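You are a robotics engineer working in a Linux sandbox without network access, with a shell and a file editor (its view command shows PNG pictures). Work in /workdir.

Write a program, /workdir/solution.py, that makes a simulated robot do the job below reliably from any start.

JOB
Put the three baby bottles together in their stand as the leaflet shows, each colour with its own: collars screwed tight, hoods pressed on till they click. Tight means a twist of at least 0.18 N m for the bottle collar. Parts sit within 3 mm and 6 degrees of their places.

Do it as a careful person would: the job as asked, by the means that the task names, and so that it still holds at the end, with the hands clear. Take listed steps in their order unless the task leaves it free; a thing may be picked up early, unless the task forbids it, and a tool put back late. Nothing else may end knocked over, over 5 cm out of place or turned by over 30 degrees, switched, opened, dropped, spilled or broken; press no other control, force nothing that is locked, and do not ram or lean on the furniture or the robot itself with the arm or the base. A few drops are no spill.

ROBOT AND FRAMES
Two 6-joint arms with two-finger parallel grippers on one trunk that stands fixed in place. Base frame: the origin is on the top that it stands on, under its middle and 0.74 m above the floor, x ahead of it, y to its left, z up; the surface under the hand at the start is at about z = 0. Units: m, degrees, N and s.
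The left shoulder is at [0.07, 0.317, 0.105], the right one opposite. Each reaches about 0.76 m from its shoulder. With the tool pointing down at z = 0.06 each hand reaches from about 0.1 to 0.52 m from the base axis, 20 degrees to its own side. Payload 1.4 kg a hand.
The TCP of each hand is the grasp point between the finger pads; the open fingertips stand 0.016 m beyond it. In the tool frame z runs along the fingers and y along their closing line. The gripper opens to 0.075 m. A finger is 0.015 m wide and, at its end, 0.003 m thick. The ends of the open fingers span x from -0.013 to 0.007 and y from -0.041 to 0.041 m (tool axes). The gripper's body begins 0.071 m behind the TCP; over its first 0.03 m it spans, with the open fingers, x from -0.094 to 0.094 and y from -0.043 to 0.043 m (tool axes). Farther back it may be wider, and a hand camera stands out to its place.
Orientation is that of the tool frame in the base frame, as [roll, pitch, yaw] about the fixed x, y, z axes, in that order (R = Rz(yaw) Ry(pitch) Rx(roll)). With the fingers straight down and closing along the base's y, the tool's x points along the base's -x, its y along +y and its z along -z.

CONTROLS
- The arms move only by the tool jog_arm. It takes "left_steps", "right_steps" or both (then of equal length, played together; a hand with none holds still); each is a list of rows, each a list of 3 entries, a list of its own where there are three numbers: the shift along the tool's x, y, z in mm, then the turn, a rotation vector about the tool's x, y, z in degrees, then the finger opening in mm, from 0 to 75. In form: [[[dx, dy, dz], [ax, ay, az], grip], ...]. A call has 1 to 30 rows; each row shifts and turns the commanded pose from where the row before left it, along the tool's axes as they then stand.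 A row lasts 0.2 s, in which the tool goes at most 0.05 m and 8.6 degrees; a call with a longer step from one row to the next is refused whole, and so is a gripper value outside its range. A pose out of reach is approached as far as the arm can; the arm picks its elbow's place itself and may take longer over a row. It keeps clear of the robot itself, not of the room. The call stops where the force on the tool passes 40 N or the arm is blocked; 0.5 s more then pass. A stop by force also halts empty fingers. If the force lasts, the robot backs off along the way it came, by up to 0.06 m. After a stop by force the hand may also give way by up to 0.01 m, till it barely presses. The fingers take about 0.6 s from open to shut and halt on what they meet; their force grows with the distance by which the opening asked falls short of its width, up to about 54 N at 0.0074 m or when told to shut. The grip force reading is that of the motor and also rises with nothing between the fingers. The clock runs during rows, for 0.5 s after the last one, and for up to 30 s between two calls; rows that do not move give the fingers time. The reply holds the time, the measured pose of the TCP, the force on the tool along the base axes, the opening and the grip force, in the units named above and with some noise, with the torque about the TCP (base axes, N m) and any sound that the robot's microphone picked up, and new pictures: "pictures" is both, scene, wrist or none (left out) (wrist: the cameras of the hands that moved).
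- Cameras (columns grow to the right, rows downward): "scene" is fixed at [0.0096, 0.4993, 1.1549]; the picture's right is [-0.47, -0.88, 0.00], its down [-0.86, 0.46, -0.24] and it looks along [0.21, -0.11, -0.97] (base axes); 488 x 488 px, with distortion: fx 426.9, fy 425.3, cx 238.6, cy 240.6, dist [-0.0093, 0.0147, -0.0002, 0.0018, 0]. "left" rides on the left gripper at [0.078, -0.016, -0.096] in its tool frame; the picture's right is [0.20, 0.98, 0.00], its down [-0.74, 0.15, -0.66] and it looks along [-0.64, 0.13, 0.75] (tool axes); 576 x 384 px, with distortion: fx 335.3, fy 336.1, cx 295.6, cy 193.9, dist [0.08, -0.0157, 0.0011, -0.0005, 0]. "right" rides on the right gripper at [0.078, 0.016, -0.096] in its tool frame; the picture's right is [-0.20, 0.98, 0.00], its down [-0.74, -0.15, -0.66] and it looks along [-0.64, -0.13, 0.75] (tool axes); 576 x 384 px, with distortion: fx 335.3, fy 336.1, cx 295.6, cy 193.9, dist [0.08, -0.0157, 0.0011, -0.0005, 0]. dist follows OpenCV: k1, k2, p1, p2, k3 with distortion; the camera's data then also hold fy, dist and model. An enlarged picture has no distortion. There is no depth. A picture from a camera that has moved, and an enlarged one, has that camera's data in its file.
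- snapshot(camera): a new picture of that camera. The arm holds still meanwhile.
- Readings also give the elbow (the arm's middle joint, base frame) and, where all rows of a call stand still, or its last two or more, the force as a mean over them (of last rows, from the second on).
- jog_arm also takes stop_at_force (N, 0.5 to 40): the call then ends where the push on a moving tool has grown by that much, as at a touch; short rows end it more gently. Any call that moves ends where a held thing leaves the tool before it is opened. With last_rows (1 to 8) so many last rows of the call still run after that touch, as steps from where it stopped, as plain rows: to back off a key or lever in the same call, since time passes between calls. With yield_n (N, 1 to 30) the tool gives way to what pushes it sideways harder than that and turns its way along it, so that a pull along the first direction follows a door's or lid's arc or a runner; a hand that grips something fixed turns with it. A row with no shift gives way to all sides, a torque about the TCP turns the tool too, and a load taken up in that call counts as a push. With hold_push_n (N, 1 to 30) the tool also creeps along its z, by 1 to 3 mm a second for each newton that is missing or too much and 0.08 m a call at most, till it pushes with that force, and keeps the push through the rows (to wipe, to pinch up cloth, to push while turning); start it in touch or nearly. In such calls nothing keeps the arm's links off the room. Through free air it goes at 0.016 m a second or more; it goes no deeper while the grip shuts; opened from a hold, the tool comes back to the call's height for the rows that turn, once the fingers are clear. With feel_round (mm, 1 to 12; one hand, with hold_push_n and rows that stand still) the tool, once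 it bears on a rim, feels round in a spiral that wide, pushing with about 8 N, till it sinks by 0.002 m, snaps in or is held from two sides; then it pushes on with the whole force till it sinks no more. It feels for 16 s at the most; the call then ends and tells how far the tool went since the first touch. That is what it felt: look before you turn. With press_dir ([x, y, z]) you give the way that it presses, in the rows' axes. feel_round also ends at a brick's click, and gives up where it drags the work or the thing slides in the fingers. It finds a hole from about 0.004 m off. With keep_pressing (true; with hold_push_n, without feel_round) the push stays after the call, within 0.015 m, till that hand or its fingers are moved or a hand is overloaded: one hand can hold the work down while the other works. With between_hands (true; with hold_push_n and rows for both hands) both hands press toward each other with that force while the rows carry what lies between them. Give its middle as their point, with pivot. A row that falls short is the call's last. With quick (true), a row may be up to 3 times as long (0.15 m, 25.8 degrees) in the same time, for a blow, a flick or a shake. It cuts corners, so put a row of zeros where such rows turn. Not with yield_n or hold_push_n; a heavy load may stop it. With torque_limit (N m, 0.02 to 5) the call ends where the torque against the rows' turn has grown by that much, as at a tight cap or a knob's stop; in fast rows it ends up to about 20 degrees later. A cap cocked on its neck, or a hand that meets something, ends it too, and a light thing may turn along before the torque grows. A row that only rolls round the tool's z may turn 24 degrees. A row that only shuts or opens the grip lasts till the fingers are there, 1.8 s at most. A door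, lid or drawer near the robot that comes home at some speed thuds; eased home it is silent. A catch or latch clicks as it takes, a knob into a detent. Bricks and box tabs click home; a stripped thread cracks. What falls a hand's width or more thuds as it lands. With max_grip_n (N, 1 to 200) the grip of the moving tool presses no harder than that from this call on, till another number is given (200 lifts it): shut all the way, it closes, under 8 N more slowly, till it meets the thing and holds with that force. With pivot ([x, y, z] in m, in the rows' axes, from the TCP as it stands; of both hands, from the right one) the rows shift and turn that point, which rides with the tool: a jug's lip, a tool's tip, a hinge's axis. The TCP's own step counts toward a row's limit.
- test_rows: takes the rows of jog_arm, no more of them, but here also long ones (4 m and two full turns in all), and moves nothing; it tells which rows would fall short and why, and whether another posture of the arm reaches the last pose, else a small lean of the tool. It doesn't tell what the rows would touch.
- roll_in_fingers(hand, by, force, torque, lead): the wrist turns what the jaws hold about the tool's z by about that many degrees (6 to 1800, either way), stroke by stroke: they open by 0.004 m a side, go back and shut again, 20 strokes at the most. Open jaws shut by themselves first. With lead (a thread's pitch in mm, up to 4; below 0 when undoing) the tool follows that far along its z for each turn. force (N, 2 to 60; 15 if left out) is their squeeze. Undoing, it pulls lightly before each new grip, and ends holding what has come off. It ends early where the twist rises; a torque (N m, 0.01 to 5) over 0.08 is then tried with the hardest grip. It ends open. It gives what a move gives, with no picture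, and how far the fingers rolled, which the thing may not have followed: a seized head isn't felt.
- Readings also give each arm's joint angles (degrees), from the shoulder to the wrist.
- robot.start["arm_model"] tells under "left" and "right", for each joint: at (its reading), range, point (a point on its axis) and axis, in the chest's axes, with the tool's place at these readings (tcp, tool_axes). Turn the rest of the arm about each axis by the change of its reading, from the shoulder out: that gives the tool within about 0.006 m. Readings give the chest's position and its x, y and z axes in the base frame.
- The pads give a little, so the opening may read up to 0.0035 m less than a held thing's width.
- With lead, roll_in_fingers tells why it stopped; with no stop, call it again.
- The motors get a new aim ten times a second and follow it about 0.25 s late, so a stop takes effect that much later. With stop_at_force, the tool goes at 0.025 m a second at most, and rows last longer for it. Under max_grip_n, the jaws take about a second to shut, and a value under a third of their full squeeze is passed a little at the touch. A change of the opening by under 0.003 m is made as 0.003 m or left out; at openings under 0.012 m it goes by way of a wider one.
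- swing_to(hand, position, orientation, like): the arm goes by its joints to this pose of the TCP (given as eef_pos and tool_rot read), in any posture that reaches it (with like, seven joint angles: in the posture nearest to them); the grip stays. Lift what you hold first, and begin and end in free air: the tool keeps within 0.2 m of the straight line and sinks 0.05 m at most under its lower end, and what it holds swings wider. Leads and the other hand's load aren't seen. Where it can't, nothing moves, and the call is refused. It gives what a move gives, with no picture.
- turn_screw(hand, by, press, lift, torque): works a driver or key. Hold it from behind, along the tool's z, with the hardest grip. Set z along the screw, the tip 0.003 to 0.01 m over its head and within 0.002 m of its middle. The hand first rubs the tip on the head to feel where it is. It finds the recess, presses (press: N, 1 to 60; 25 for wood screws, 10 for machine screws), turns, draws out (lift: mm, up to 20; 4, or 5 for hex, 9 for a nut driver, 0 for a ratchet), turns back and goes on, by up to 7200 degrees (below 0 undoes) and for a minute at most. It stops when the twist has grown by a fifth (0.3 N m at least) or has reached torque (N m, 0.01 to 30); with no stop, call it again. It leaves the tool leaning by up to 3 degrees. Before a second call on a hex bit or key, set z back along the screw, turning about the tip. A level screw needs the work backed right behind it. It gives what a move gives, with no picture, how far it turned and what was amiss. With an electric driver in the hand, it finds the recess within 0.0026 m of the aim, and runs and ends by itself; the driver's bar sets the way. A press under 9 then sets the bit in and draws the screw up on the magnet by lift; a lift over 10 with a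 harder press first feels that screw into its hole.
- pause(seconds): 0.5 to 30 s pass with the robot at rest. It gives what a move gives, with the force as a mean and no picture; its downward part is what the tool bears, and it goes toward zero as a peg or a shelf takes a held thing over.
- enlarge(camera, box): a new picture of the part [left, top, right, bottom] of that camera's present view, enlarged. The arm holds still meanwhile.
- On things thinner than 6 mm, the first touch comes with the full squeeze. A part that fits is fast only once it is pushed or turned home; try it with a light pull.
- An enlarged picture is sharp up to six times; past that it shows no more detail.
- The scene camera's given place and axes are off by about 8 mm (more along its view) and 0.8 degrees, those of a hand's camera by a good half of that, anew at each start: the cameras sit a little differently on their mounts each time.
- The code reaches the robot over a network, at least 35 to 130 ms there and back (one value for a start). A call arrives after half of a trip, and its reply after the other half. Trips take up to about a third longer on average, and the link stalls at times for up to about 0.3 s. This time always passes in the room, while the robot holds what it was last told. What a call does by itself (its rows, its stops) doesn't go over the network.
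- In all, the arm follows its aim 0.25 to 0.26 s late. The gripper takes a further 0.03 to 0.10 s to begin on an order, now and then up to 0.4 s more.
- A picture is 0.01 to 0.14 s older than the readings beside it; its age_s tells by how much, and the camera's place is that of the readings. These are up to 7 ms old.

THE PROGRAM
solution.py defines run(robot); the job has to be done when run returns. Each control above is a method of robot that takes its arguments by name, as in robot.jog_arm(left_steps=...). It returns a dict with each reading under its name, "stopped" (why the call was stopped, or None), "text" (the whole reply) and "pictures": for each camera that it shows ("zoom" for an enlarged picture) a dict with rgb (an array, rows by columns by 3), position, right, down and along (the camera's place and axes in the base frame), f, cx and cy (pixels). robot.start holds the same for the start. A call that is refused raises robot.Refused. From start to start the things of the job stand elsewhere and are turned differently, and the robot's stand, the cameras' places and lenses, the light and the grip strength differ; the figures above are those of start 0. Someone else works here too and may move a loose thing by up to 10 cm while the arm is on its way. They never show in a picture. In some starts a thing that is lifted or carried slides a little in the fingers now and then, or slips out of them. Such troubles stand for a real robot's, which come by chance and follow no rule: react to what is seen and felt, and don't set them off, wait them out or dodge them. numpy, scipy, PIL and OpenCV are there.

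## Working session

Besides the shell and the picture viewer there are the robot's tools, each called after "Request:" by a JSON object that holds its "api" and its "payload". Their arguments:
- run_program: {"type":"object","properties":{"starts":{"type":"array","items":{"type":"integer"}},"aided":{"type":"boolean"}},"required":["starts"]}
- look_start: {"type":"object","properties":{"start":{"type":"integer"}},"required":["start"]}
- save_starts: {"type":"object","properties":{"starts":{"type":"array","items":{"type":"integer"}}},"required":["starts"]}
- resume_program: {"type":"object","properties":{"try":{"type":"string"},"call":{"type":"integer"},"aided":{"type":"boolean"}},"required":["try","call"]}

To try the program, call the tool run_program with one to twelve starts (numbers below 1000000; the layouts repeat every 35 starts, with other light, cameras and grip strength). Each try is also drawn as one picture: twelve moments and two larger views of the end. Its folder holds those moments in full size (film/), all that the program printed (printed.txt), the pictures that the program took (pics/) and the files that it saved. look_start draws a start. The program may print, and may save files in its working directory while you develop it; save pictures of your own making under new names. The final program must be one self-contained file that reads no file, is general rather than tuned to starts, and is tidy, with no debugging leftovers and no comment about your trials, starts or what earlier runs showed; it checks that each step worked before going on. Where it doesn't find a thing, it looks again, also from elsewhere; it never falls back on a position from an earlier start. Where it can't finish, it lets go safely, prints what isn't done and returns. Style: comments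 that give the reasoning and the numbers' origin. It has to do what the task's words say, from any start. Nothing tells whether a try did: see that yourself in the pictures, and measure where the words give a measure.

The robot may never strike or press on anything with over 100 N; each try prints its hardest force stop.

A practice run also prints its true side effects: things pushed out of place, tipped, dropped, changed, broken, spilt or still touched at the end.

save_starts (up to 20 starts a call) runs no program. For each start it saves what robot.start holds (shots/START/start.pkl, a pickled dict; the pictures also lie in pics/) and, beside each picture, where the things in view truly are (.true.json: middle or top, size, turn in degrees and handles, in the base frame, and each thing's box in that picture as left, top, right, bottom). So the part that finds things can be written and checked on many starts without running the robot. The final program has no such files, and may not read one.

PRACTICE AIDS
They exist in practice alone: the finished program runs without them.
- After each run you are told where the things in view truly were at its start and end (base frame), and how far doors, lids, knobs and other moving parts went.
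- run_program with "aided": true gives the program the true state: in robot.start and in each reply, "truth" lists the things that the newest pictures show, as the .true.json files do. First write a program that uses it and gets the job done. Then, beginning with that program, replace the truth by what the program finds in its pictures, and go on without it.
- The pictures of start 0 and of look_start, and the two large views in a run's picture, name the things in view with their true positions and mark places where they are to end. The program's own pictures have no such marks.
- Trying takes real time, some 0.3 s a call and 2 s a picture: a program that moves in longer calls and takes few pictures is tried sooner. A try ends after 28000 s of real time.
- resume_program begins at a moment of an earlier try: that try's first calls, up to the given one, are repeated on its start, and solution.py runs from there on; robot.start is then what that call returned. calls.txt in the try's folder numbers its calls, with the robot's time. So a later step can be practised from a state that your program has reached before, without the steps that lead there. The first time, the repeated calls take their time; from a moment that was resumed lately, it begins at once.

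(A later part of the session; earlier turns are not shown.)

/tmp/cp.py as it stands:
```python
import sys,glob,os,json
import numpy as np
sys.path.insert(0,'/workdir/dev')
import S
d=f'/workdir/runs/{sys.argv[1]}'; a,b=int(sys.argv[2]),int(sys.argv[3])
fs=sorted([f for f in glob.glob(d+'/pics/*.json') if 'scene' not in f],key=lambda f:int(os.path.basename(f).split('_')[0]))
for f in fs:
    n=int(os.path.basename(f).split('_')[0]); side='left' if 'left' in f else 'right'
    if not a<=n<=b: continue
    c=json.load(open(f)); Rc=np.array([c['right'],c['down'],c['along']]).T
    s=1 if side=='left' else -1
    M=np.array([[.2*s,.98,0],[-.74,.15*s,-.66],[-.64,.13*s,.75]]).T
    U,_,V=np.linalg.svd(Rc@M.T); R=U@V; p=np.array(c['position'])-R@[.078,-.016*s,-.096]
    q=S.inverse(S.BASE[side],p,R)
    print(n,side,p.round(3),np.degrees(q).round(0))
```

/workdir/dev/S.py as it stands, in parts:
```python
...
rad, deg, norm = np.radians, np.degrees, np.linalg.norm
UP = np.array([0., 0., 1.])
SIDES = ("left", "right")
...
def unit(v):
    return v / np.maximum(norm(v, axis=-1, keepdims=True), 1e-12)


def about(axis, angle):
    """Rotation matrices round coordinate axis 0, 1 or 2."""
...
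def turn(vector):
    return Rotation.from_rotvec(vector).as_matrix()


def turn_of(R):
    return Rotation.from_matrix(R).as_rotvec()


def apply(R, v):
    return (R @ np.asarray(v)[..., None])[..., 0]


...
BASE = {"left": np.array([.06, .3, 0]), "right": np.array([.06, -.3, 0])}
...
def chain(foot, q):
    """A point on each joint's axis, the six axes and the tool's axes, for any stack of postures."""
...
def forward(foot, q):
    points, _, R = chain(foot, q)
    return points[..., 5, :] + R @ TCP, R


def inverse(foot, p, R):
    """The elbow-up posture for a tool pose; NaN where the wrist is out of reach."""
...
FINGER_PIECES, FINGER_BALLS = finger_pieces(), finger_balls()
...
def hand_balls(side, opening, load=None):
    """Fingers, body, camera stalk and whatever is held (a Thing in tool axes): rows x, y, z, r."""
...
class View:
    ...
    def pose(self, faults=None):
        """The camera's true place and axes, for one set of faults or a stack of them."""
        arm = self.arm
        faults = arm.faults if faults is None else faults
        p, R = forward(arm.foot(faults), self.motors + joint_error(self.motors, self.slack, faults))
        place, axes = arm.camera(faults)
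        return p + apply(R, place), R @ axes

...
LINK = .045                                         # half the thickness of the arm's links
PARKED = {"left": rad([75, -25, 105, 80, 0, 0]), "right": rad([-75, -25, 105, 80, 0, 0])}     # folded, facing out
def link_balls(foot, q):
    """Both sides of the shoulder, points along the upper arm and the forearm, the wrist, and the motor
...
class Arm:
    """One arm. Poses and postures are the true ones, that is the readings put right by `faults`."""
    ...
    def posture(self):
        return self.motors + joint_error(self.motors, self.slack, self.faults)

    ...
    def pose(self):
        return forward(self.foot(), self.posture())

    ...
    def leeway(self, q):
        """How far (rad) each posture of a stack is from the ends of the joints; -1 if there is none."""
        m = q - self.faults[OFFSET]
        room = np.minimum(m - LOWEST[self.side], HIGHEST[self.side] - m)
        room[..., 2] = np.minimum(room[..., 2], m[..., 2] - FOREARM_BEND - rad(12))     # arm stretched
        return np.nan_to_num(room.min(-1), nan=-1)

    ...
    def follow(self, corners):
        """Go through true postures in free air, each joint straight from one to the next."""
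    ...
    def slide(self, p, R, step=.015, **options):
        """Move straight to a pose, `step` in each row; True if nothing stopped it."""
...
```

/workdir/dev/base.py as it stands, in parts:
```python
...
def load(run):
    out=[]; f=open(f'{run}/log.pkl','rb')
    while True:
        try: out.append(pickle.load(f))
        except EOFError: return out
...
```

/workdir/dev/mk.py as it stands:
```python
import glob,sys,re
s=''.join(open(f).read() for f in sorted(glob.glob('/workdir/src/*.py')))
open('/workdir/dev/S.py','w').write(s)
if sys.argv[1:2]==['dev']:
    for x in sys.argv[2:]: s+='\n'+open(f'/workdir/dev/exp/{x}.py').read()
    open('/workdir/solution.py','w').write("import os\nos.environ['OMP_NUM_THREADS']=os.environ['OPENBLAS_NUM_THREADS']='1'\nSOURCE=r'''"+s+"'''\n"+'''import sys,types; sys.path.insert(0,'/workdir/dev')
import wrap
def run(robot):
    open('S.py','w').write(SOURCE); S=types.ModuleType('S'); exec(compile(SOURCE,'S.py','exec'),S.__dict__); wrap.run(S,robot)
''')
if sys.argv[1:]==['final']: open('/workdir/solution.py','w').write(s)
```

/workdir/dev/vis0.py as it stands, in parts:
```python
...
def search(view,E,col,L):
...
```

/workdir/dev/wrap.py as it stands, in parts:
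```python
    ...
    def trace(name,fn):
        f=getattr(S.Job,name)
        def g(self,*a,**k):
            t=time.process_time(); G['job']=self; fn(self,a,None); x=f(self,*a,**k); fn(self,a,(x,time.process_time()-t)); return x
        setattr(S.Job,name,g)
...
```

View /workdir/v/c.png

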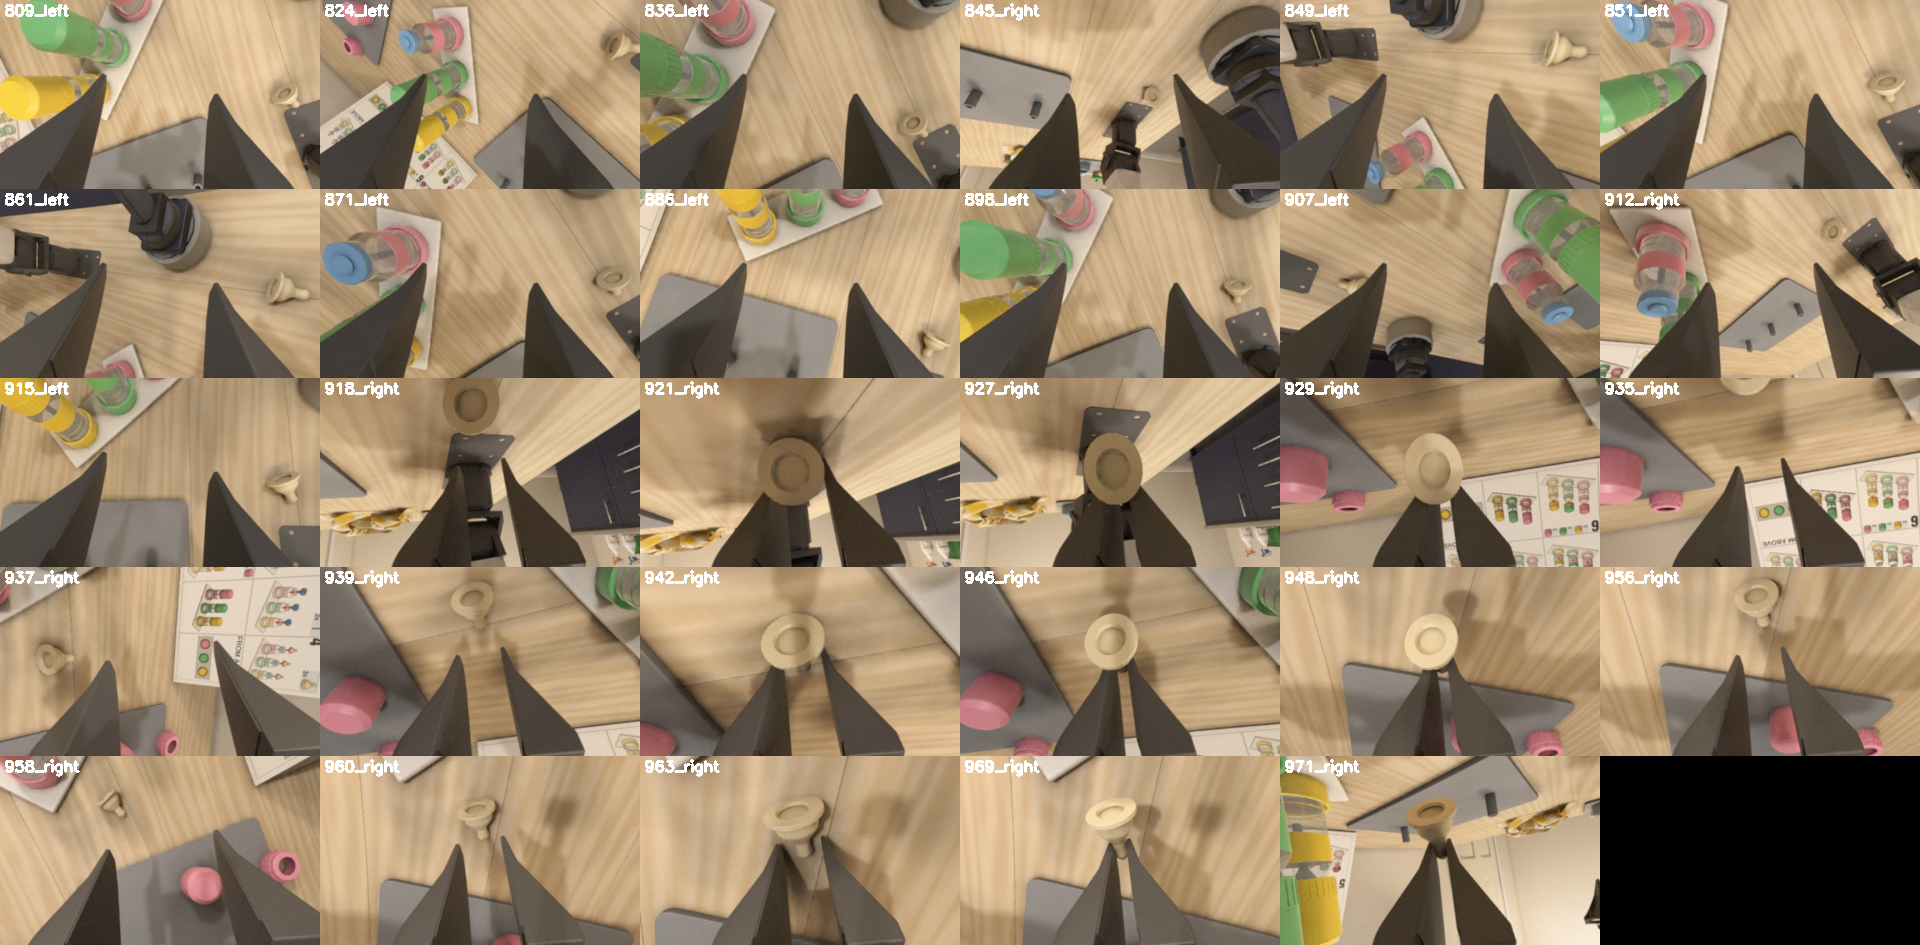

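```bash
cd /workdir && cat dev/exp/guard.py; cat dev/exp/drop.py; cat dev/base.py | sed -n 1,200p | grep -n "class Log" -A45; cat src/17_hand.py; cat src/10_kin.py | sed -n 1,80p
```

```text
def run(robot):
    import pickle,time
    arms=[Arm(robot,s) for s in SIDES]
    for arm in arms:
        (p, R), pitch_axis = arm.pose(), chain(0, arm.posture())[1][1]
        arm.slide(p + (.2 - p[2]) * UP, turn(rad(-22) * pitch_axis) @ R, .03)
        arm.follow([PARKED[arm.side]])
    arm=arms[0]; rng=np.random.default_rng(1); out=[]
    home=rad([0,-25,105,70,0,0]); arm.follow([home])
    t0=time.time()
    while len(out)<900 and time.time()-t0<500:
        q=rng.uniform(rad([-150,-50,60,-20,-80,-115]),rad([110,70,172,86,80,115]))
        p,R=forward(BASE['left'],q); b=hand_balls('left',.05); h=p+b[:,:3]@R.T; l=link_balls(BASE['left'],q)
        if h[:,2].min()<0 or l[2:,2].min()<.04: continue
        allp=np.r_[h,l[6:]]
        near=min(norm(allp[:,:2],axis=1).min()-.05,norm(allp-[.06,.3,.06],axis=1).min())
        if near>.13: continue
        op=rng.choice([10.,75.])
        way=arm.aim+np.linspace(0,1,31)[:,None]**.6*(q-arm.aim)
        P,RR=forward(0,way); back=RR[:-1].swapaxes(1,2)
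        rows=[[s.tolist(),a.tolist(),float(op)] for s,a in zip(1000*apply(back,np.diff(P,axis=0)),deg(turn_of(back@RR[1:])))]
        try: d=robot.robot.test_rows(left_steps=rows); txt=d['text']
        except Exception as e: txt='EXC '+repr(e)
        out.append((way,op,txt))
        if len(out)<4: print(txt[:700])
    pickle.dump(out,open('guard.pkl','wb')); print(len(out),time.time()-t0)

_run=run
class Dropper:
    def __init__(s,robot): s.r=robot; s.start=robot.start; s.Refused=robot.Refused; s.on=False; s.rng=np.random.default_rng(); s.count=0
    def snapshot(s,**k): return s.r.snapshot(**k)
    def jog_arm(s,**k):
        key=[x for x in k if x.endswith('_steps')][0]; rows=k[key]
        if not(s.on and len(rows)>5 and s.count<4 and s.rng.random()<.2): return s.r.jog_arm(**k)
        s.count+=1; i=s.rng.integers(0,len(rows)-3); w=min(75,1000*s.on.opening+14); print('DROP',s.on.load,'row',i,'of',len(rows))
        s.r.jog_arm(**{key:rows[:i]+[[a,b,w] for a,b,_ in rows[i:i+2]]})
        d=dict(s.r.jog_arm(**{key:[[[0,0,0],[0,0,0],rows[0][2]]]*3})); d['stopped']='dropped on purpose'; return d
def run(robot):
    D=Dropper(robot); follow=Arm.follow
    def follow_(self,corners):
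        D.on=self.load and self
        try: follow(self,corners)
        finally: D.on=False
    Arm.follow=follow_; _run(D)
36:class Log:
37-    def __init__(s,robot): s.robot=robot; s.start=robot.start; s.Refused=robot.Refused; s.n=0; s.f=open('log.pkl','wb'); s.put('start',{},robot.start); s.last=dict(robot.start)
38-    def put(s,name,k,r):
39-        d={a:b for a,b in r.items() if a!='pictures'}
40-        d['pictures']={c:{a:(b if a!='rgb' else cv2.imencode('.png',b)[1]) for a,b in p.items()} for c,p in (r.get('pictures') or {}).items()}
41-        pickle.dump((s.n,name,k,d),s.f); s.f.flush()
42-    def __getattr__(s,name):
43-        def f(**k):
44-            s.n+=1; r=getattr(s.robot,name)(**k); s.put(name,k,r); s.last.update(r); return r
45-        return f
46-def load(run):
47-    out=[]; f=open(f'{run}/log.pkl','rb')
48-    while True:
49-        try: out.append(pickle.load(f))
50-        except EOFError: return out
51-class Arm:
52-    def __init__(s,robot,side): s.r=robot; s.side=side; s.grip=75; s.sync()
53-    def pose(s): return np.array(s.r.last[s.side+'_eef_pos']),Rot.from_euler('xyz',s.r.last[s.side+'_tool_rot'],degrees=True).as_matrix()
54-    def q(s): return canon(s.side,s.r.last[s.side+'_joint angles'])
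55-    def sync(s): s.p,s.R=s.pose()
56-    def play(s,poses,still=0,**k):
57-        rows=[]
58-        for p,R in poses:
59-            rows.append([(1000*s.R.T@(p-s.p)).tolist(),deg(rv(s.R.T@R)).tolist(),s.grip]); s.p,s.R=p,R
60-        rows+=[[[0,0,0],[0,0,0],s.grip]]*still
61-        for i in range(0,len(rows),30):
62-            r=s.r.jog_arm(**{s.side+'_steps':rows[i:i+30]},**k)
63-            if r['stopped']: print('STOP',r['stopped']); s.sync(); break
64-        return r
65-    def line(s,p,R=None,step=.03,ang=7,**k):
66-        R=s.R if R is None else R; p=np.array(p,float); w=rv(s.R.T@R)
67-        n=int(max(np.linalg.norm(p-s.p)/step,deg(np.linalg.norm(w))/ang))+1
68-        return s.play([(s.p+(p-s.p)*t,s.R@ex(w*t)) for t in np.arange(1,n+1)/n],**k)
69-    def joints(s,q,**k):
70-        q0=ik(s.side,s.p,s.R)
71-        if q0 is None: q0=s.q()
72-        n=1
73-        while True:
74-            P=[fk(s.side,q0+(q-q0)*t) for t in np.arange(n+1)/n]
75-            if all(np.linalg.norm(a[0]-b[0])<.04 and deg(np.linalg.norm(rv(a[1].T@b[1])))<7.5 for a,b in zip(P,P[1:])): break
76-            n+=1
77-        return s.play(P[1:],**k)
78-    def err(s):
79-        p,R=s.pose(); return (1000*(p-s.p)).round(1),deg(rv(R@s.R.T)).round(2)
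80-CAM={'left':(np.array([.078,-.016,-.096]),np.array([[0.203, 0.979, 0.0], [-0.738, 0.153, -0.657], [-0.644, 0.133, 0.754]]).T),
81-     'right':(np.array([.078,.016,-.096]),np.array([[-0.203, 0.979, 0.0], [-0.738, -0.153, -0.657], [-0.644, -0.133, 0.754]]).T)}


# ------------------------------------------------------------------------------ the hand's shape

# Sections through a finger in mm, from its outline in the hand's pictures: z, least and most x,
# and how far its inner and outer face lie beyond half the opening.
FINGER = np.array([(16, -5.1, 6, 0, 2.7), (9.4, -11.7, 6, 0, 3.9), (-10.9, -30.2, 6.1, .9, 7.5),
                   (-48.6, -66.2, 6, 3.6, 23.3), (-57, -90, 7, 3, 27)])


def finger_pieces():
    """A finger as two convex wedges."""
    corners = np.array([[(x1, y0, z), (x1, y1, z), (x0, y0, z), (x0, min(y0 + 3, y1), z)]
                        for z, x0, x1, y0, y1 in FINGER]) / 1000
    return [ConvexHull(piece.reshape(-1, 3)) for piece in (corners[:3], corners[2:])]


def finger_balls():
    balls = []
    for z in (14.5, 10.5, 5, -2, -10, -20, -33, -48, -59):
        x0, x1, y0, y1 = (np.interp(-z, -FINGER[:, 0], FINGER[:, i]) for i in (1, 2, 3, 4))
        r = (y1 - y0) / 2
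        count = int((x1 - x0 - 2 * r) / max(5, 1.5 * r)) + 2
        balls += [(x, y0 + r, z, r) for x in np.linspace(x0 + r, x1 - r, count)]
    return np.array(balls) / 1000


FINGER_PIECES, FINGER_BALLS = finger_pieces(), finger_balls()
OPEN = .075


def behind_fingers(eye, points, opening):
    """Which of the points the fingers hide from the eye; all in tool axes."""
    hidden = np.zeros(len(points), bool)
    for flip in ([1, 1, 1], [1, -1, 1]):
        for piece in FINGER_PIECES:
            normals, offsets = piece.equations[:, :3], piece.equations[:, 3] - .0008
            outside = normals @ (eye * flip - [0, opening / 2, 0]) + offsets
            rate = ((points - eye) * flip) @ normals.T
            cross = -outside / np.where(rate == 0, 1e-12, rate)
            enter, leave = np.where(rate < 0, cross, 0).max(1), np.where(rate >= 0, cross, 1).min(1)
            hidden |= enter < np.minimum(leave, 1)
    return hidden


def part_balls(part):
    return np.array([(*part.at(h / 1000), 1.1 * r / 1000) for r, low, high in BULK[part.kind]
                     for h in np.linspace(low + r / 2, high - r / 2, int((high - low) / max(r, 12)) + 1)])


def hand_balls(side, opening, load=None):
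    """Fingers, body, camera stalk and whatever is held (a Thing in tool axes): rows x, y, z, r."""
    y = .016 if side == "right" else -.016
    finger = FINGER_BALLS + [0, opening / 2, 0, 0]
    balls = [finger, finger * [1, -1, 1, 1],
             [(x, s * .028, -.075, .018) for x in (-.078, -.044, -.01) for s in (-1, 0, 1)],
             [(-.044, 0, z, .045) for z in (-.11, -.14, -.17)],
             [(.082, y, -.1, .019), (.055, y / 2, -.11, .016), (.025, 0, -.115, .018)]]
    return np.concatenate(balls + ([part_balls(load)] if load else []))


# ------------------------------------------------------------------------------ kinematics
# Lengths and ranges are those of robot.start["arm_model"], with the angles counted so that
# both arms are alike: R = Rz(q0) Ry(q1 + q2 + q3) Rx(q4) Rz(q5).

BASE = {"left": np.array([.06, .3, 0]), "right": np.array([.06, -.3, 0])}
SHOULDER_OUT, SHOULDER_UP = .02, .105
UPPER_ARM, FOREARM, FOREARM_BEND, WRIST = .264, .25226, rad(13.76), .074
TCP = np.array([.044, 0, .1663])                    # from the wrist point, in tool axes
LOWEST = {"left": rad([-173, -88, 2, -88, -88, -118]), "right": rad([-148, -88, 2, -88, -88, -118])}
HIGHEST = {"left": rad([148, 118, 175, 88, 88, 118]), "right": rad([173, 118, 175, 88, 88, 118])}


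def chain(foot, q):
    """A point on each joint's axis, the six axes and the tool's axes, for any stack of postures."""
    q = np.asarray(q)
    heading = about(2, q[..., 0])
    pitch = q[..., 1] + q[..., 2] + q[..., 3]
    points = [foot + 0 * q[..., :3], foot + heading @ [SHOULDER_OUT, 0, SHOULDER_UP]]
    for length, lean in ((UPPER_ARM, q[..., 1]), (FOREARM, q[..., 1] + q[..., 2] - FOREARM_BEND),
                         (WRIST, pitch)):
        points.append(points[-1] + length * (heading @ about(1, lean))[..., 2])
    wrist = heading @ about(1, pitch)
    R = wrist @ about(0, q[..., 4]) @ about(2, q[..., 5])
    axes = [heading[..., 2]] + 3 * [heading[..., 1]] + [wrist[..., 0], R[..., 2]]
    return np.stack(points + points[-1:], -2), np.stack(axes, -2), R


def forward(foot, q):
    points, _, R = chain(foot, q)
    return points[..., 5, :] + R @ TCP, R


def inverse(foot, p, R):
    """The elbow-up posture for a tool pose; NaN where the wrist is out of reach."""
    w = p - R @ TCP - foot
    heading = np.arctan2(w[..., 1], w[..., 0])
    M = about(2, -heading) @ R
    pitch = np.arctan2(M[..., 0, 2], M[..., 2, 2]) % (2 * np.pi)
    r = np.hypot(w[..., 0], w[..., 1]) - SHOULDER_OUT - WRIST * np.sin(pitch)
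    z = w[..., 2] - SHOULDER_UP - WRIST * np.cos(pitch)
    c = (r * r + z * z - UPPER_ARM ** 2 - FOREARM ** 2) / (2 * UPPER_ARM * FOREARM)
    bend = np.where(abs(c) < 1, np.arccos(np.clip(c, -1, 1)), np.nan)
    lean = np.arctan2(r, z) - np.arctan2(FOREARM * np.sin(bend), UPPER_ARM + FOREARM * c)
    elbow = bend + FOREARM_BEND
    return np.stack([heading, lean, elbow, pitch - lean - elbow,
                     -np.arcsin(np.clip(M[..., 1, 2], -1, 1)),
                     np.arctan2(M[..., 1, 0], M[..., 1, 1])], -1)


def jacobian(foot, q, point):
    """How far a point that rides on the tool shifts (last axis) per turn of each joint."""
    points, axes, _ = chain(foot, q)
    return np.cross(axes, point[..., None, :] - points)


def weight_torque(q):
    """Torque of the arm's weight on each joint. The masses (kg) are rough ones for an arm of
    this size: they only give the sag its shape, its amount is fitted."""
    points, axes, R = chain(0, q)
    middles = (points[..., 1:5, :] + points[..., 2:, :]) / 2
    middles = np.concatenate([middles, (points[..., 5, :] + R @ [.005, 0, .07])[..., None, :]], -2)
    weights = -9.81 * np.array([1.47, .98, .47, .4, .7])
    carried = np.triu(np.ones((6, 6)))[:, 1:] * weights
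    lever = carried @ middles - carried.sum(1)[:, None] * points
    return np.sum(axes * np.cross(lever, UP), -1)
```

```bash
cd /workdir && ls runs | head -300 | tr '\n' ' ' | cut -c1-1500; echo; grep -l "out of reach" runs/*/trace.txt 2>/dev/null | wc -l; grep -h "out of reach" runs/03*/printed.txt | sort | uniq -c | sort -rn | head; df -h /workdir | tail -1
```

```text
003_start0 004_start1 005_start1 006_start1 006_start2 006_start30 007_start1 008_start1 009_start1 010_start1 011_start1 012_start1 013_start1 014_start1 015_start1 016_start1 016_start106 016_start36 016_start71 017_start1015 017_start1016 017_start1017 017_start1018 017_start1019 017_start1020 017_start1021 017_start1022 017_start1023 017_start1024 017_start1025 017_start1026 018_start1 018_start2 019_start1 019_start2 019_start3 019_start5 020_start1 021_start5 022_start1 022_start12 022_start2 022_start5 023_start2 024_start5 025_start21 026_start13 026_start2 026_start21 026_start23 026_start3 026_start32 027_start10 027_start11 027_start13 027_start14 027_start15 027_start16 027_start35 027_start4 027_start6 027_start7 027_start8 027_start9 028_start11 028_start13 028_start15 028_start17 028_start18 028_start19 028_start20 028_start22 028_start24 028_start25 028_start26 028_start27 029_start105 029_start109 029_start110 029_start117 029_start121 029_start135 029_start141 029_start28 029_start29 029_start31 029_start33 029_start34 030_start142 030_start143 030_start144 030_start145 030_start146 030_start147 030_start148 030_start149 030_start150 030_start151 030_start152 030_start153 031_start146 032_start146 033_start146 034_start146 034_start148 034_start152 034_start153 034_start29 034_start48 035_start2000 035_start2001 035_start2002 035_start2003 035_start2004 035_start2005 035_start2006 035_start2007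 035_start2008 035_start2009 035_start2010 035_start2011 036_star

14
     13 trouble: the left arm was out of reach
     11 trouble: the right arm was out of reach
      1 426 the right arm was out of reach
/dev/vda        252G   16G   67G  19% /
```

```bash
cd /workdir && find runs -name guard.pkl; cat > /tmp/g1.py <<'E'
import sys,glob,pickle,re,collections
import numpy as np
sys.path.insert(0,'/workdir/dev')
import S
for f in glob.glob('/workdir/runs/*/guard.pkl'):
    out=pickle.load(open(f,'rb')); print(f,len(out))
    c=collections.Counter(re.sub(r'[-\d.]+','#',t)[:330] for w,o,t in out)
    for k,v in c.most_common(14): print(v,k)
E
python3 /tmp/g1.py; cat > /tmp/g2.py <<'E'
import sys,glob,pickle,re,subprocess
import numpy as np
sys.path.insert(0,'/workdir/dev')
import S
from base import load
for f in subprocess.getoutput('grep -l "out of reach" /workdir/runs/*/trace.txt').split():
    d=f[:-10]
    try: L=load(d)
    except Exception as e: print(d,e); continue
    k0=0
    for n,name,k,r in L:
        if 'out of reach' in r.get('text',''):
            side='left' if 'left_steps' in k else 'right'
            k0+=1
            if k0<3: print(d[14:],n,side,np.round(r[side+'_eef_pos'],3),np.round(r[side+'_joint angles']),[l for l in re.split(r'\n',r['text']) if 'reach' in l][0][:260])
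E
python3 /tmp/g2.py
```

```text
runs/031_start146/guard.pkl
runs/032_start146/guard.pkl
runs/020_start1/guard.pkl
/workdir/runs/031_start146/guard.pkl 900
900 EXC AttributeError("'function' object has no attribute 'test_rows'")
/workdir/runs/032_start146/guard.pkl 900
452 every row is in reach
13 left hand would fall short: row #, #, #, #, #, #, #, #, #, #, #, # (row #: the arm would meet the robot's body; short by # m and # degrees; no clear posture reaches the last pose from here; it does with the tool turned by [#, #, #] degrees about the base axes)
12 left hand would fall short: row #, #, #, #, #, #, #, #, #, #, #, #, #, # (row #: the arm would meet the robot's body; short by # m and # degrees; another posture of the arm reaches the last pose)
12 left hand would fall short: row #, #, #, #, #, #, #, #, #, #, # (row #: the arm would meet the robot's body; short by # m and # degrees; no clear posture reaches the last pose from here; it does with the tool turned by [#, #, #] degrees about the base axes)
11 left hand would fall short: row #, #, #, #, #, #, #, #, #, #, #, #, #, # (row #: the arm would meet the robot's body; short by # m and # degrees; no clear posture reaches the last pose from here)
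11 left hand would fall short: row #, #, #, #, #, #, #, #, #, #, # (row #: the arm would meet the robot's body; short by # m and # degrees; another posture of the arm reaches the last pose)
11 left hand would fall short: row #, #, #, # (row #: the arm would meet the robot's body; short by # m and # degrees; no clear posture reaches the last pose from here; it does with the tool turned by [#, #, #] degrees about the base axes)
10 left hand would fall short: row #, #, #, #, #, #, #, #, # (row #: the arm would meet the robot's body; short by # m and # degrees; no clear posture reaches the last pose from here)
10 left hand would fall short: row #, #, #, #, #, #, #, #, #, #, #, #, #, #, # (row #: the arm would meet the robot's body; short by # m and # degrees; another posture of the arm reaches the last pose)
9 left hand would fall short: row #, #, # (row #: the arm would meet the robot's body; short by # m and # degrees; no clear posture reaches the last pose from here; it does with the tool turned by [#, #, #] degrees about the base axes)
9 left hand would fall short: row #, #, #, #, #, #, #, #, #, # (row #: the arm would meet the robot's body; short by # m and # degrees; no clear posture reaches the last pose from here; it does with the tool turned by [#, #, #] degrees about the base axes)
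9 left hand would fall short: row #, #, #, #, #, #, #, #, #, #, #, #, #, #, #, # (row #: the arm would meet the robot's body; short by # m and # degrees; no clear posture reaches the last pose from here)
9 left hand would fall short: row #, #, #, #, # (row #: the arm would meet the robot's body; short by # m and # degrees; no clear posture reaches the last pose from here; it does with the tool turned by [#, #, #] degrees about the base axes)
9 left hand would fall short: row #, #, #, #, #, #, #, #, #, #, #, #, #, #, #, #, #, # (row #: the arm would meet the robot's body; short by # m and # degrees; another posture of the arm reaches the last pose)
/workdir/runs/020_start1/guard.pkl 900
551 every row is in reach
111 right hand would fall short: row #, # (row #: the arm would meet the robot's body; short by # m and # degrees; no clear posture reaches the last pose from here)
93 right hand would fall short: row # (row #: the arm would meet the robot's body; short by # m and # degrees; no clear posture reaches the last pose from here; it does with the tool turned by [#, #, #] degrees about the base axes)
57 right hand would fall short: row # (row #: the arm would meet the robot's body; short by # m and # degrees; no clear posture reaches the last pose from here)
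35 right hand would fall short: row #, #, # (row #: the arm would meet the robot's body; short by # m and # degrees; no clear posture reaches the last pose from here)
34 right hand would fall short: row #, # (row #: the arm would meet the robot's body; short by # m and # degrees; no clear posture reaches the last pose from here; it does with the tool turned by [#, #, #] degrees about the base axes)
8 right hand would fall short: row #, #, # (row #: the arm would meet the robot's body; short by # m and # degrees; no clear posture reaches the last pose from here; it does with the tool turned by [#, #, #] degrees about the base axes)
4 right hand would fall short: row #, #, #, # (row #: the arm would meet the robot's body; short by # m and # degrees; no clear posture reaches the last pose from here)
3 right hand would fall short: row #, #, # (row #: the arm would meet the robot's body; short by # m and # degrees; another posture of the arm reaches the last pose)
2 right hand would fall short: row #, # (row #: the arm would meet the robot's body; short by # m and # degrees; another posture of the arm reaches the last pose)
1 right hand would fall short: row #, #, #, # (row #: the arm would meet the robot's body; short by # m and # degrees; no clear posture reaches the last pose from here; it does with the tool turned by [#, #, #] degrees about the base axes)
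1 right hand would fall short: row # (row #: the arm would meet the robot's body; short by # m and # degrees; another posture of the arm reaches the last pose)
027_start4 435 left [0.221 0.203 0.14 ] [ 32. -52.   0. 138.  50.  91.  -0.] left hand out of reach, approached as far as the arm can: row 3 (row 3: the arm would meet the robot's body; short by 0.004 m and 0.0 degrees)
027_start6 245 left [0.243 0.32  0.095] [  18.  -50.    0.  148.   60.  102. -106.] left hand out of reach, approached as far as the arm can: row 19 (row 19: the arm would meet the robot's body; short by 0.004 m and 2.0 degrees)
028_start13 330 right [0.156 0.295 0.238] [80. 45.  0. 30. 49. 87.  7.] right hand out of reach, approached as far as the arm can: row 20 (row 20: the arm would meet the other arm; short by 0.008 m and 4.0 degrees)
028_start17 723 right [ 0.215 -0.349  0.064] [-55. -35.   0. 148.  62.  40. -85.] right hand out of reach, approached as far as the arm can: row 2 (row 2: the arm would meet the robot's body; short by 0.006 m and 0.0 degrees)
028_start18 268 left [0.19  0.182 0.04 ] [  78.  -25.    0.  150.   58.  112. -103.] left hand out of reach, approached as far as the arm can: row 3 (row 3: the arm would meet the robot's body; short by 0.005 m and 0.0 degrees)
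028_start19 183 left [0.121 0.164 0.04 ] [ 83. -21.   0. 142.  59.  94. -51.] left hand out of reach, approached as far as the arm can: row 4 (row 4: the arm would meet the robot's body; short by 0.005 m and 0.0 degrees)
028_start20 254 left [0.205 0.158 0.06 ] [  83.  -30.    0.  153.   51.  123. -107.] left hand out of reach, approached as far as the arm can: row 2 (row 2: the arm would meet the robot's body; short by 0.011 m and 0.0 degrees)
028_start22 252 left [0.194 0.201 0.056] [ 78. -24.   0. 148.  61. 116. -78.] left hand out of reach, approached as far as the arm can: row 1 (row 1: the arm would meet the robot's body; short by 0.004 m and 0.0 degrees)
028_start22 262 left [0.196 0.2   0.03 ] [ 68. -16.   0. 146.  59. 106. -92.] left hand out of reach, approached as far as the arm can: row 4 (row 4: the arm would meet the robot's body; short by 0.006 m and 0.0 degrees)
029_start28 523 left [ 0.126 -0.199  0.072] [ 81.  35.   0.  73.  44.  78. -29.] left hand out of reach, approached as far as the arm can: row 1 (row 1: the arm would meet the robot's body; short by 0.005 m and 0.0 degrees)
029_start28 558 left [ 0.126 -0.2    0.058] [ 82.  41.   0.  64.  53.  78. -41.] left hand out of reach, approached as far as the arm can: row 3 (row 3: the arm would meet the robot's body; short by 0.009 m and 0.0 degrees)
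029_start29 248 left [0.159 0.34  0.034] [-20. -20.   0. 143.  67.  78. -62.] left hand out of reach, approached as far as the arm can: row 4 (row 4: the arm would meet the robot's body; short by 0.006 m and 0.0 degrees)
029_start29 257 left [0.177 0.34  0.05 ] [-70.  -6.   0. 144.  73.  70.  70.] left hand out of reach, approached as far as the arm can: row 3 (row 3: the arm would meet the robot's body; short by 0.004 m and 0.0 degrees)
030_start143 730 right [ 0.104 -0.172  0.181] [ 25. -34.   0. 122.  88.  61.  27.] right hand out of reach, approached as far as the arm can: row 2 (row 2: joint 4 at its end (1 is at the shoulder); short by 0.018 m and 4.0 degrees)
030_start146 440 left [0.15  0.097 0.048] [111. -10.   0. 157.  33. 141. -90.] left hand out of reach, approached as far as the arm can: row 1 (row 1: the arm would meet the robot's body; short by 0.009 m and 0.0 degrees)
030_start146 442 left [0.151 0.097 0.048] [111. -10.   0. 157.  34. 141. -90.] left hand out of reach, approached as far as the arm can: row 1 (row 1: the arm would meet the robot's body; short by 0.012 m and 0.0 degrees)
030_start153 410 right [0.165 0.3   0.254] [80. 40.  0. 40. 39. 89.  4.] right hand out of reach, approached as far as the arm can: row 19 (row 19: the arm would meet the other arm; short by 0.01 m and 2.0 degrees)
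030_start153 511 right [0.156 0.296 0.26 ] [80. 40.  0. 37. 42. 89.  7.] right hand out of reach, approached as far as the arm can: row 17 (row 17: the arm would meet the other arm; short by 0.011 m and 2.0 degrees)
034_start153 426 right [0.206 0.255 0.291] [ 78.  38.   0.  32.  52.  92. -24.] right hand out of reach, approached as far as the arm can: row 16 (row 16: the arm would meet the other arm; short by 0.021 m and 6.0 degrees)
```

```bash
cd /workdir && cat > /tmp/g3.py <<'E'
import sys,glob,pickle,re,collections
import numpy as np
sys.path.insert(0,'/workdir/dev')
import S
from S import *
np.set_printoptions(precision=3,suppress=True,linewidth=200)
out=pickle.load(open('/workdir/runs/032_start146/guard.pkl','rb'))
def parts(q,op,side='left'):
    b=hand_balls(side,op/1000); p,R=forward(BASE[side],q); h=p+b[:,:3]@R.T; l=link_balls(BASE[side],q)
    pts=np.r_[h,l[4:]]; r=np.r_[b[:,3],[LINK]*len(l[4:])]
    def rod(a,c,rr):
        a,c=np.array(a,float),np.array(c,float); u=unit(c-a); v=pts-(a+c)/2; hh=v@u
        o=np.sqrt(np.maximum((v*v).sum(1)-hh*hh,0))-rr; ov=abs(hh)-norm(c-a)/2
        d=np.minimum(np.maximum(o,ov),0)+np.hypot(np.maximum(o,0),np.maximum(ov,0))-r; return d.min(),d.argmin()
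    own=np.min([norm(h-l[k],axis=-1) for k in range(5)],0)-.05-b[:,3]
    return dict(mast=rod([0,0,0],[0,0,1],.045),foot=rod([0,0,0],[0,0,.14],.07),base=rod(BASE[side],BASE[side]+.1*UP,LINK),own=(own.min(),own.argmin())),pts
rows=[]
for way,op,t in out:
    m=re.search(r'fall short: row (\d+)',t)
    if m and "robot's body" in t.split(';')[0]:
        i=int(m.group(1)); d,pts=parts(way[i],op); k=min(d,key=lambda k:d[k][0]); rows.append((d[k][0],k,d[k][1],op,forward(BASE['left'],way[i])[0],pts[d[k][1]],deg(way[i]).round()))
print(len(rows),len(hand_balls('left',0)),2*len(FINGER_BALLS))
print(np.histogram([r[0] for r in rows],[-1,-.02,-.01,0,.005,.01,.02,.03,.04,.06,1]))
for r in sorted(rows,key=lambda r:-r[0])[:45]: print(f'{r[0]:.3f}',*r[1:])
ok=[]
for way,op,t in out:
    m=re.search(r'fall short: row (\d+)',t); n=int(m.group(1)) if m else 31
    for i in range(max(n-3,1),n):
        d,_=parts(way[i],op); k=min(d,key=lambda k:d[k][0]); ok.append((d[k][0],k))
for k in ('mast','foot','base','own'):
    print(k,'ok ',np.histogram([r[0] for r in ok if r[1]==k],[-1,-.02,-.01,0,.005,.01,.02,.03,.04,.06,1])[0])
    print(k,'bad',np.histogram([r[0] for r in rows if r[1]==k],[-1,-.02,-.01,0,.005,.01,.02,.03,.04,.06,1])[0])
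print(parts(rad([-72,1,124,83,6,-8]),29)[0])
E
python3 /tmp/g3.py; python3 /tmp/cp.py 038_start2022 255 345; grep -n "" runs/038_start2023/printed.txt | head -0; python3 /tmp/cp.py 038_start2023 380 470
```

```text
378 111 96
(array([245,  47,  48,   9,   9,  12,   6,   2,   0,   0]), array([-1.   , -0.02 , -0.01 ,  0.   ,  0.005,  0.01 ,  0.02 ,  0.03 ,  0.04 ,  0.06 ,  1.   ]))
0.035 mast 114 75.0 [ 0.099 -0.199  0.039] [0.121 0.034 0.287] [-77.  31.  94.  20.  35.  39.]
0.030 own 108 75.0 [0.079 0.445 0.068] [0.094 0.427 0.196] [ 46.  13. 127.  78. -25.  25.]
0.027 own 6 75.0 [0.14  0.377 0.038] [0.106 0.365 0.056] [ 55.  20. 125.  81.  -5. -53.]
0.027 own 108 10.0 [-0.121  0.252  0.061] [0.002 0.21  0.066] [-128.  -10.  139.   62.   56.   71.]
0.025 own 36 10.0 [0.082 0.2   0.057] [0.085 0.199 0.093] [-64.  -9. 134.  79.  -6. -70.]
0.022 own 108 75.0 [-0.055  0.504  0.072] [0.03  0.405 0.069] [ 84. -21. 150.  24. -57.  -4.]
0.022 mast 115 75.0 [ 0.05  -0.199  0.096] [0.109 0.027 0.273] [-80.  19. 110.   3.  20. -83.]
0.021 own 36 10.0 [0.082 0.189 0.092] [0.087 0.202 0.125] [-53. -28. 134.  79.   5. -55.]
0.017 own 84 10.0 [0.127 0.384 0.09 ] [0.124 0.369 0.123] [ 33. -33. 136.  76.  -1.  47.]
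0.016 mast 118 10.0 [-0.145 -0.127  0.545] [-0.089  0.058  0.581] [-122.    0.   73.   -6.  -17.   -1.]
0.016 own 84 10.0 [0.149 0.347 0.089] [0.141 0.339 0.123] [ 23. -33. 135.  78.   9.  54.]
0.016 own 47 75.0 [0.017 0.132 0.093] [0.059 0.198 0.08 ] [-43.  -5. 150.  62.  62. -13.]
0.015 own 36 10.0 [0.05  0.193 0.092] [0.069 0.204 0.12 ] [-61. -24. 135.  77.  16. -22.]
0.014 own 102 10.0 [0.177 0.278 0.105] [0.128 0.265 0.168] [-48. -43. 139.  75. -15.  44.]
0.013 own 96 10.0 [0.051 0.456 0.109] [0.121 0.373 0.136] [ 43. -23. 139.  81. -30.  79.]
0.012 own 98 10.0 [0.136 0.161 0.049] [0.149 0.27  0.069] [ -6.  11. 143.  73.  35. -80.]
0.011 own 98 10.0 [0.131 0.141 0.078] [0.148 0.249 0.099] [-16.  -9. 143.  73.  36. -85.]
0.011 own 36 10.0 [0.089 0.203 0.079] [0.103 0.218 0.109] [-41. -20. 137.  76.  12. -26.]
0.011 own 102 10.0 [0.073 0.448 0.07 ] [0.108 0.393 0.117] [ 34. -20. 146.  64. -34.  38.]
0.010 own 45 75.0 [0.099 0.44  0.049] [0.072 0.392 0.115] [ 72. -27. 141.  67. -17. -95.]
0.008 own 104 10.0 [0.182 0.324 0.093] [0.128 0.37  0.131] [ 72.  -1. 140.  81.  33. -28.]
0.008 own 108 75.0 [-0.031  0.445  0.085] [-0.002  0.344  0.162] [ 61. -24. 155.  54. -57.  24.]
0.008 own 106 75.0 [0.045 0.11  0.067] [0.108 0.203 0.161] [-51. -42. 159.  52.  64. 107.]
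0.008 own 104 10.0 [-0.064  0.256  0.116] [0.003 0.243 0.159] [-99. -32. 141.  79.  36. -28.]
0.008 own 104 10.0 [-0.049  0.213  0.1  ] [0.01  0.23  0.153] [-87. -36. 144.  74.  30. -51.]
0.007 own 101 10.0 [0.019 0.159 0.112] [0.086 0.212 0.143] [-48. -34. 144.  77.  35. -56.]
0.007 mast 114 10.0 [ 0.051 -0.236  0.071] [0.095 0.022 0.293] [-83.  32.  89.  14.  31.  17.]
0.005 own 104 10.0 [0.14  0.211 0.086] [0.132 0.257 0.152] [  1. -29. 142.  78.  19. -60.]
0.005 own 106 75.0 [0.148 0.172 0.026] [0.156 0.246 0.152] [-19. -44. 160.  48.  46.  64.]
0.005 own 98 10.0 [0.217 0.219 0.081] [0.154 0.307 0.111] [ 15. -34. 148.  65.  29. -97.]
0.005 own 108 75.0 [0.142 0.229 0.061] [0.128 0.231 0.19 ] [-70.   8. 130.  78. -14.  19.]
0.004 own 104 10.0 [-0.025  0.195  0.085] [0.04  0.207 0.131] [-71. -15. 144.  74.  34. -37.]
0.004 foot 1 10.0 [0.01  0.089 0.042] [0.009 0.075 0.034] [-135.  -29.  156.   29.  -28.   61.]
0.003 own 93 75.0 [0.012 0.463 0.117] [0.062 0.393 0.11 ] [ 45.  -8. 146.  76. -52.  40.]
0.003 own 110 75.0 [0.204 0.241 0.101] [0.091 0.214 0.12 ] [-83. -28. 148.  83. -67. -99.]
0.002 own 36 75.0 [0.037 0.185 0.062] [0.057 0.217 0.106] [-71.  -6. 134.  77.   7. -60.]
0.002 own 108 10.0 [0.164 0.45  0.113] [0.124 0.333 0.155] [ 16. -15. 132.  68. -49. -17.]
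0.000 mast 12 10.0 [-0.054  0.034  0.632] [-0.034  0.034  0.64 ] [-106.  -25.   76.   10.    2.  -42.]
-0.000 own 108 75.0 [0.254 0.386 0.082] [0.127 0.363 0.097] [ 28. -46. 150.  35.  12.  25.]
-0.000 own 101 10.0 [0.117 0.158 0.13 ] [0.131 0.248 0.137] [  2. -30. 148.  80.  49. -41.]
-0.000 own 96 10.0 [0.228 0.265 0.1  ] [0.121 0.231 0.103] [-68. -28. 149.  70. -42.  76.]
-0.000 own 108 75.0 [0.102 0.196 0.087] [0.085 0.241 0.208] [-22.  -8. 136.  78.  29.   0.]
-0.001 mast 116 75.0 [-0.118 -0.177  0.52 ] [-0.069  0.057  0.494] [-118.    8.   65.    0.  -30.  -25.]
-0.002 own 108 75.0 [-0.004  0.459  0.149] [0.063 0.349 0.173] [ 72. -34. 131.  69. -45. -16.]
-0.002 own 108 10.0 [0.111 0.19  0.063] [0.095 0.22  0.188] [-72.   3. 126.  76.  -3.  10.]
mast ok  [750  78  84  47  47 110 106  82 191 319]
mast bad [199   2   4   1   1   1   1   1   0   0]
foot ok  [76 44 39 16 11 17 19  7 17 35]
foot bad [25  5  2  1  0  0  0  0  0  0]
base ok  [0 0 0 0 0 0 0 0 0 7]
base bad [0 0 0 0 0 0 0 0 0 0]
own ok  [ 20  81 171  74  52  73  59  21  30  17]
own bad [21 40 42  7  8 11  5  1  0  0]
{'mast': (np.float64(0.0599340578951697), np.int64(116)), 'foot': (np.float64(0.03960832934689447), np.int64(96)), 'base': (np.float64(0.04976817186580142), np.int64(2)), 'own': (np.float64(0.010728002119454242), np.int64(108))}
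256 right [ 0.324 -0.135  0.156] [  8.  -8. 119.  57. -34. 106.]
261 right [ 0.322 -0.135  0.239] [  8.  -9. 100.  75. -34. 106.]
264 left [0.308 0.127 0.172] [-30. -25. 123.  42.  -4. -65.]
267 right [0.378 0.133 0.103] [49. 44. 52. 60. -2. 65.]
271 right [0.387 0.158 0.04 ] [50. 51. 55. 50. -2. 67.]
277 right [0.38  0.138 0.1  ] [49. 45. 50. 60. -2. 66.]
279 right [0.319 0.016 0.095] [49. 27. 77. 65.  7. 51.]
285 right [0.323 0.013 0.094] [48. 28. 76. 66.  7. 50.]
289 left [0.288 0.013 0.18 ] [ -48.    8.   84.   76.   -7. -103.]
291 left [ 0.21  -0.016  0.169] [-63.   6.  88.  68. -10. -60.]
295 right [ 0.279 -0.001  0.106] [  70.    1.  120.   37.   24. -108.]
299 right [0.284 0.014 0.038] [  70.   11.  126.   21.   24. -107.]
304 right [ 0.282 -0.     0.105] [  70.    1.  120.   36.   24. -108.]
306 right [ 0.402 -0.165  0.241] [ 23. -15. 106.  35.   3.   2.]
309 right [ 0.4   -0.164  0.219] [ 23. -16. 111.  31.   3.   3.]
311 right [ 0.402 -0.164  0.158] [ 22. -15. 123.  20.   2.   3.]
314 right [ 0.401 -0.164  0.16 ] [ 23. -16. 124.  17.   3.   3.]
316 right [ 0.402 -0.164  0.157] [ 23. -15. 123.  19.   3.   3.]
320 right [ 0.401 -0.165  0.24 ] [ 23. -14. 104.  37.   3.   3.]
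323 right [ 0.328 -0.173  0.252] [ 46. -11.  96.  68.  27. -50.]
326 left [0.236 0.096 0.239] [-22. -14. 102.  78.  31. -77.]
328 left [0.132 0.105 0.263] [-45. -33. 105.  78.  17. -70.]
331 right [0.137 0.179 0.102] [ 78.  46.  46.  71. -12. -11.]
340 left [0.243 0.19  0.178] [ 11. -17. 125.  75.  48. -45.]
343 right [0.136 0.176 0.107] [ 77.  32.  70.  51. -14. -10.]
381 left [0.184 0.18  0.193] [-48. -37. 116.  72.  -9. -17.]
383 left [0.184 0.181 0.183] [-48. -38. 118.  70.  -9. -17.]
387 left [0.184 0.179 0.238] [-48. -31. 101.  81.  -8. -16.]
390 right [ 0.228 -0.324  0.165] [-11. -31. 118.  82. -17. -85.]
393 left [ 0.127 -0.191  0.107] [-80.  29.  75.  44.  13.  27.]
400 left [0.219 0.102 0.177] [-58. -11. 103.  70. -16. -26.]
402 left [0.294 0.083 0.102] [-38.  -2. 113.  45.   4. -17.]
405 left [ 0.218 -0.027  0.171] [-62.   6.  89.  64.  -9. -60.]
407 left [ 0.266 -0.048  0.11 ] [-60.  10. 100.  39.  -2.  -3.]
410 left [ 0.265 -0.051  0.039] [-60.  14. 112.  23.  -2.  -3.]
414 left [ 0.265 -0.051  0.107] [-60.  10. 100.  38.  -2.  -2.]
416 left [0.183 0.172 0.223] [-52. -33. 107.  77. -14. -31.]
419 left [0.182 0.177 0.203] [-54. -37. 114.  74. -18. -33.]
423 left [0.182 0.177 0.166] [-55. -41. 124.  67. -18. -33.]
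426 left [0.183 0.178 0.165] [-52. -39. 123.  68. -15. -31.]
429 left [0.183 0.177 0.163] [-52. -39. 123.  67. -15. -31.]
433 left [0.184 0.175 0.21 ] [-52. -35. 111.  76. -15. -31.]
436 right [ 0.306 -0.132  0.169] [  8.   3. 104.  76. -35.  77.]
440 left [ 0.128 -0.196  0.114] [-80.  38.  58.  61.  18.  46.]
447 left [0.399 0.123 0.186] [-37.  14.  77.  73.  -8.  69.]
449 left [0.27  0.087 0.09 ] [ -60.    3.  112.   65.  -41. -100.]
452 left [0.272 0.086 0.022] [ -61.    9.  123.   49.  -42. -102.]
456 left [0.273 0.087 0.092] [ -60.    3.  112.   65.  -42. -101.]
458 left [0.36  0.207 0.227] [-17. -23. 111.  42.   1.   2.]
460 left [0.362 0.209 0.206] [-16. -23. 115.  39.   2.   3.]
462 left [0.362 0.209 0.169] [-16. -25. 126.  29.   2.   3.]
466 left [0.363 0.206 0.217] [-16. -24. 114.  39.   2.   3.]
470 right [ 0.101 -0.125  0.172] [ 40. -29. 123.  74. -33.  26.]
```

```bash
cd /workdir && cat > dev/exp/plate.py <<'E'
def run(robot):
    import pickle,time
    arms=[Arm(robot,s) for s in SIDES]
    for arm in arms:
        (p, R), pitch_axis = arm.pose(), chain(0, arm.posture())[1][1]
        arm.slide(p + (.2 - p[2]) * UP, turn(rad(-22) * pitch_axis) @ R, .03)
        arm.follow([PARKED[arm.side]])
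    rng=np.random.default_rng(1); out=[]
    for arm,target,home,N in ((arms[1],'left',rad([60,15,70,70,0,0]),500),(arms[0],'right',rad([-60,15,70,70,0,0]),150),(arms[0],'left',rad([0,-15,100,80,0,0]),350)):
        side=arm.side; arm.follow([PARKED[side]]); arm.follow([home]); t0=time.time(); n=0
        while n<N and time.time()-t0<420:
            sgn=1 if target=='left' else -1
            P=np.array([rng.uniform(.02,.22),sgn*rng.uniform(.08,.3 if side!=target else .52),rng.uniform(.012,.04)])
            R=about(2,rng.uniform(0,6.3))@about(1,np.pi-rng.uniform(0,1.2))@about(2,rng.uniform(0,6.3))
            if abs(R[2,1])>.5: continue
            way=inverse(BASE[side],P+np.linspace(.08,0,17)[:,None]*UP,R)
            if arm.leeway(way).min()<.03: continue
            op=rng.choice([10.,29.,55.,75.]); b=hand_balls(side,op/1000)
            if (P+b[:,:3]@R.T)[:,2].min()<0: continue
            way=np.r_[arm.aim+np.linspace(0,1,15)[:-1,None]*(way[0]-arm.aim),way]
            PP,RR=forward(0,way); back=RR[:-1].swapaxes(1,2)
            rows=[[s.tolist(),a.tolist(),float(op)] for s,a in zip(1000*apply(back,np.diff(PP,axis=0)),deg(turn_of(back@RR[1:])))]
            try: txt=robot.robot.test_rows(**{side+'_steps':rows})['text']
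            except Exception as e: txt='EXC '+repr(e)
            out.append((side,way,op,txt)); n+=1
        arm.follow([PARKED[side]]); print(side,target,n,time.time()-t0,txt[:200])
        pickle.dump(out,open('guard.pkl','wb'))
E
python3 dev/mk.py dev plate; grep -n "robot.robot" dev/exp/guard.py
```

```text
22:        try: d=robot.robot.test_rows(left_steps=rows); txt=d['text']
```

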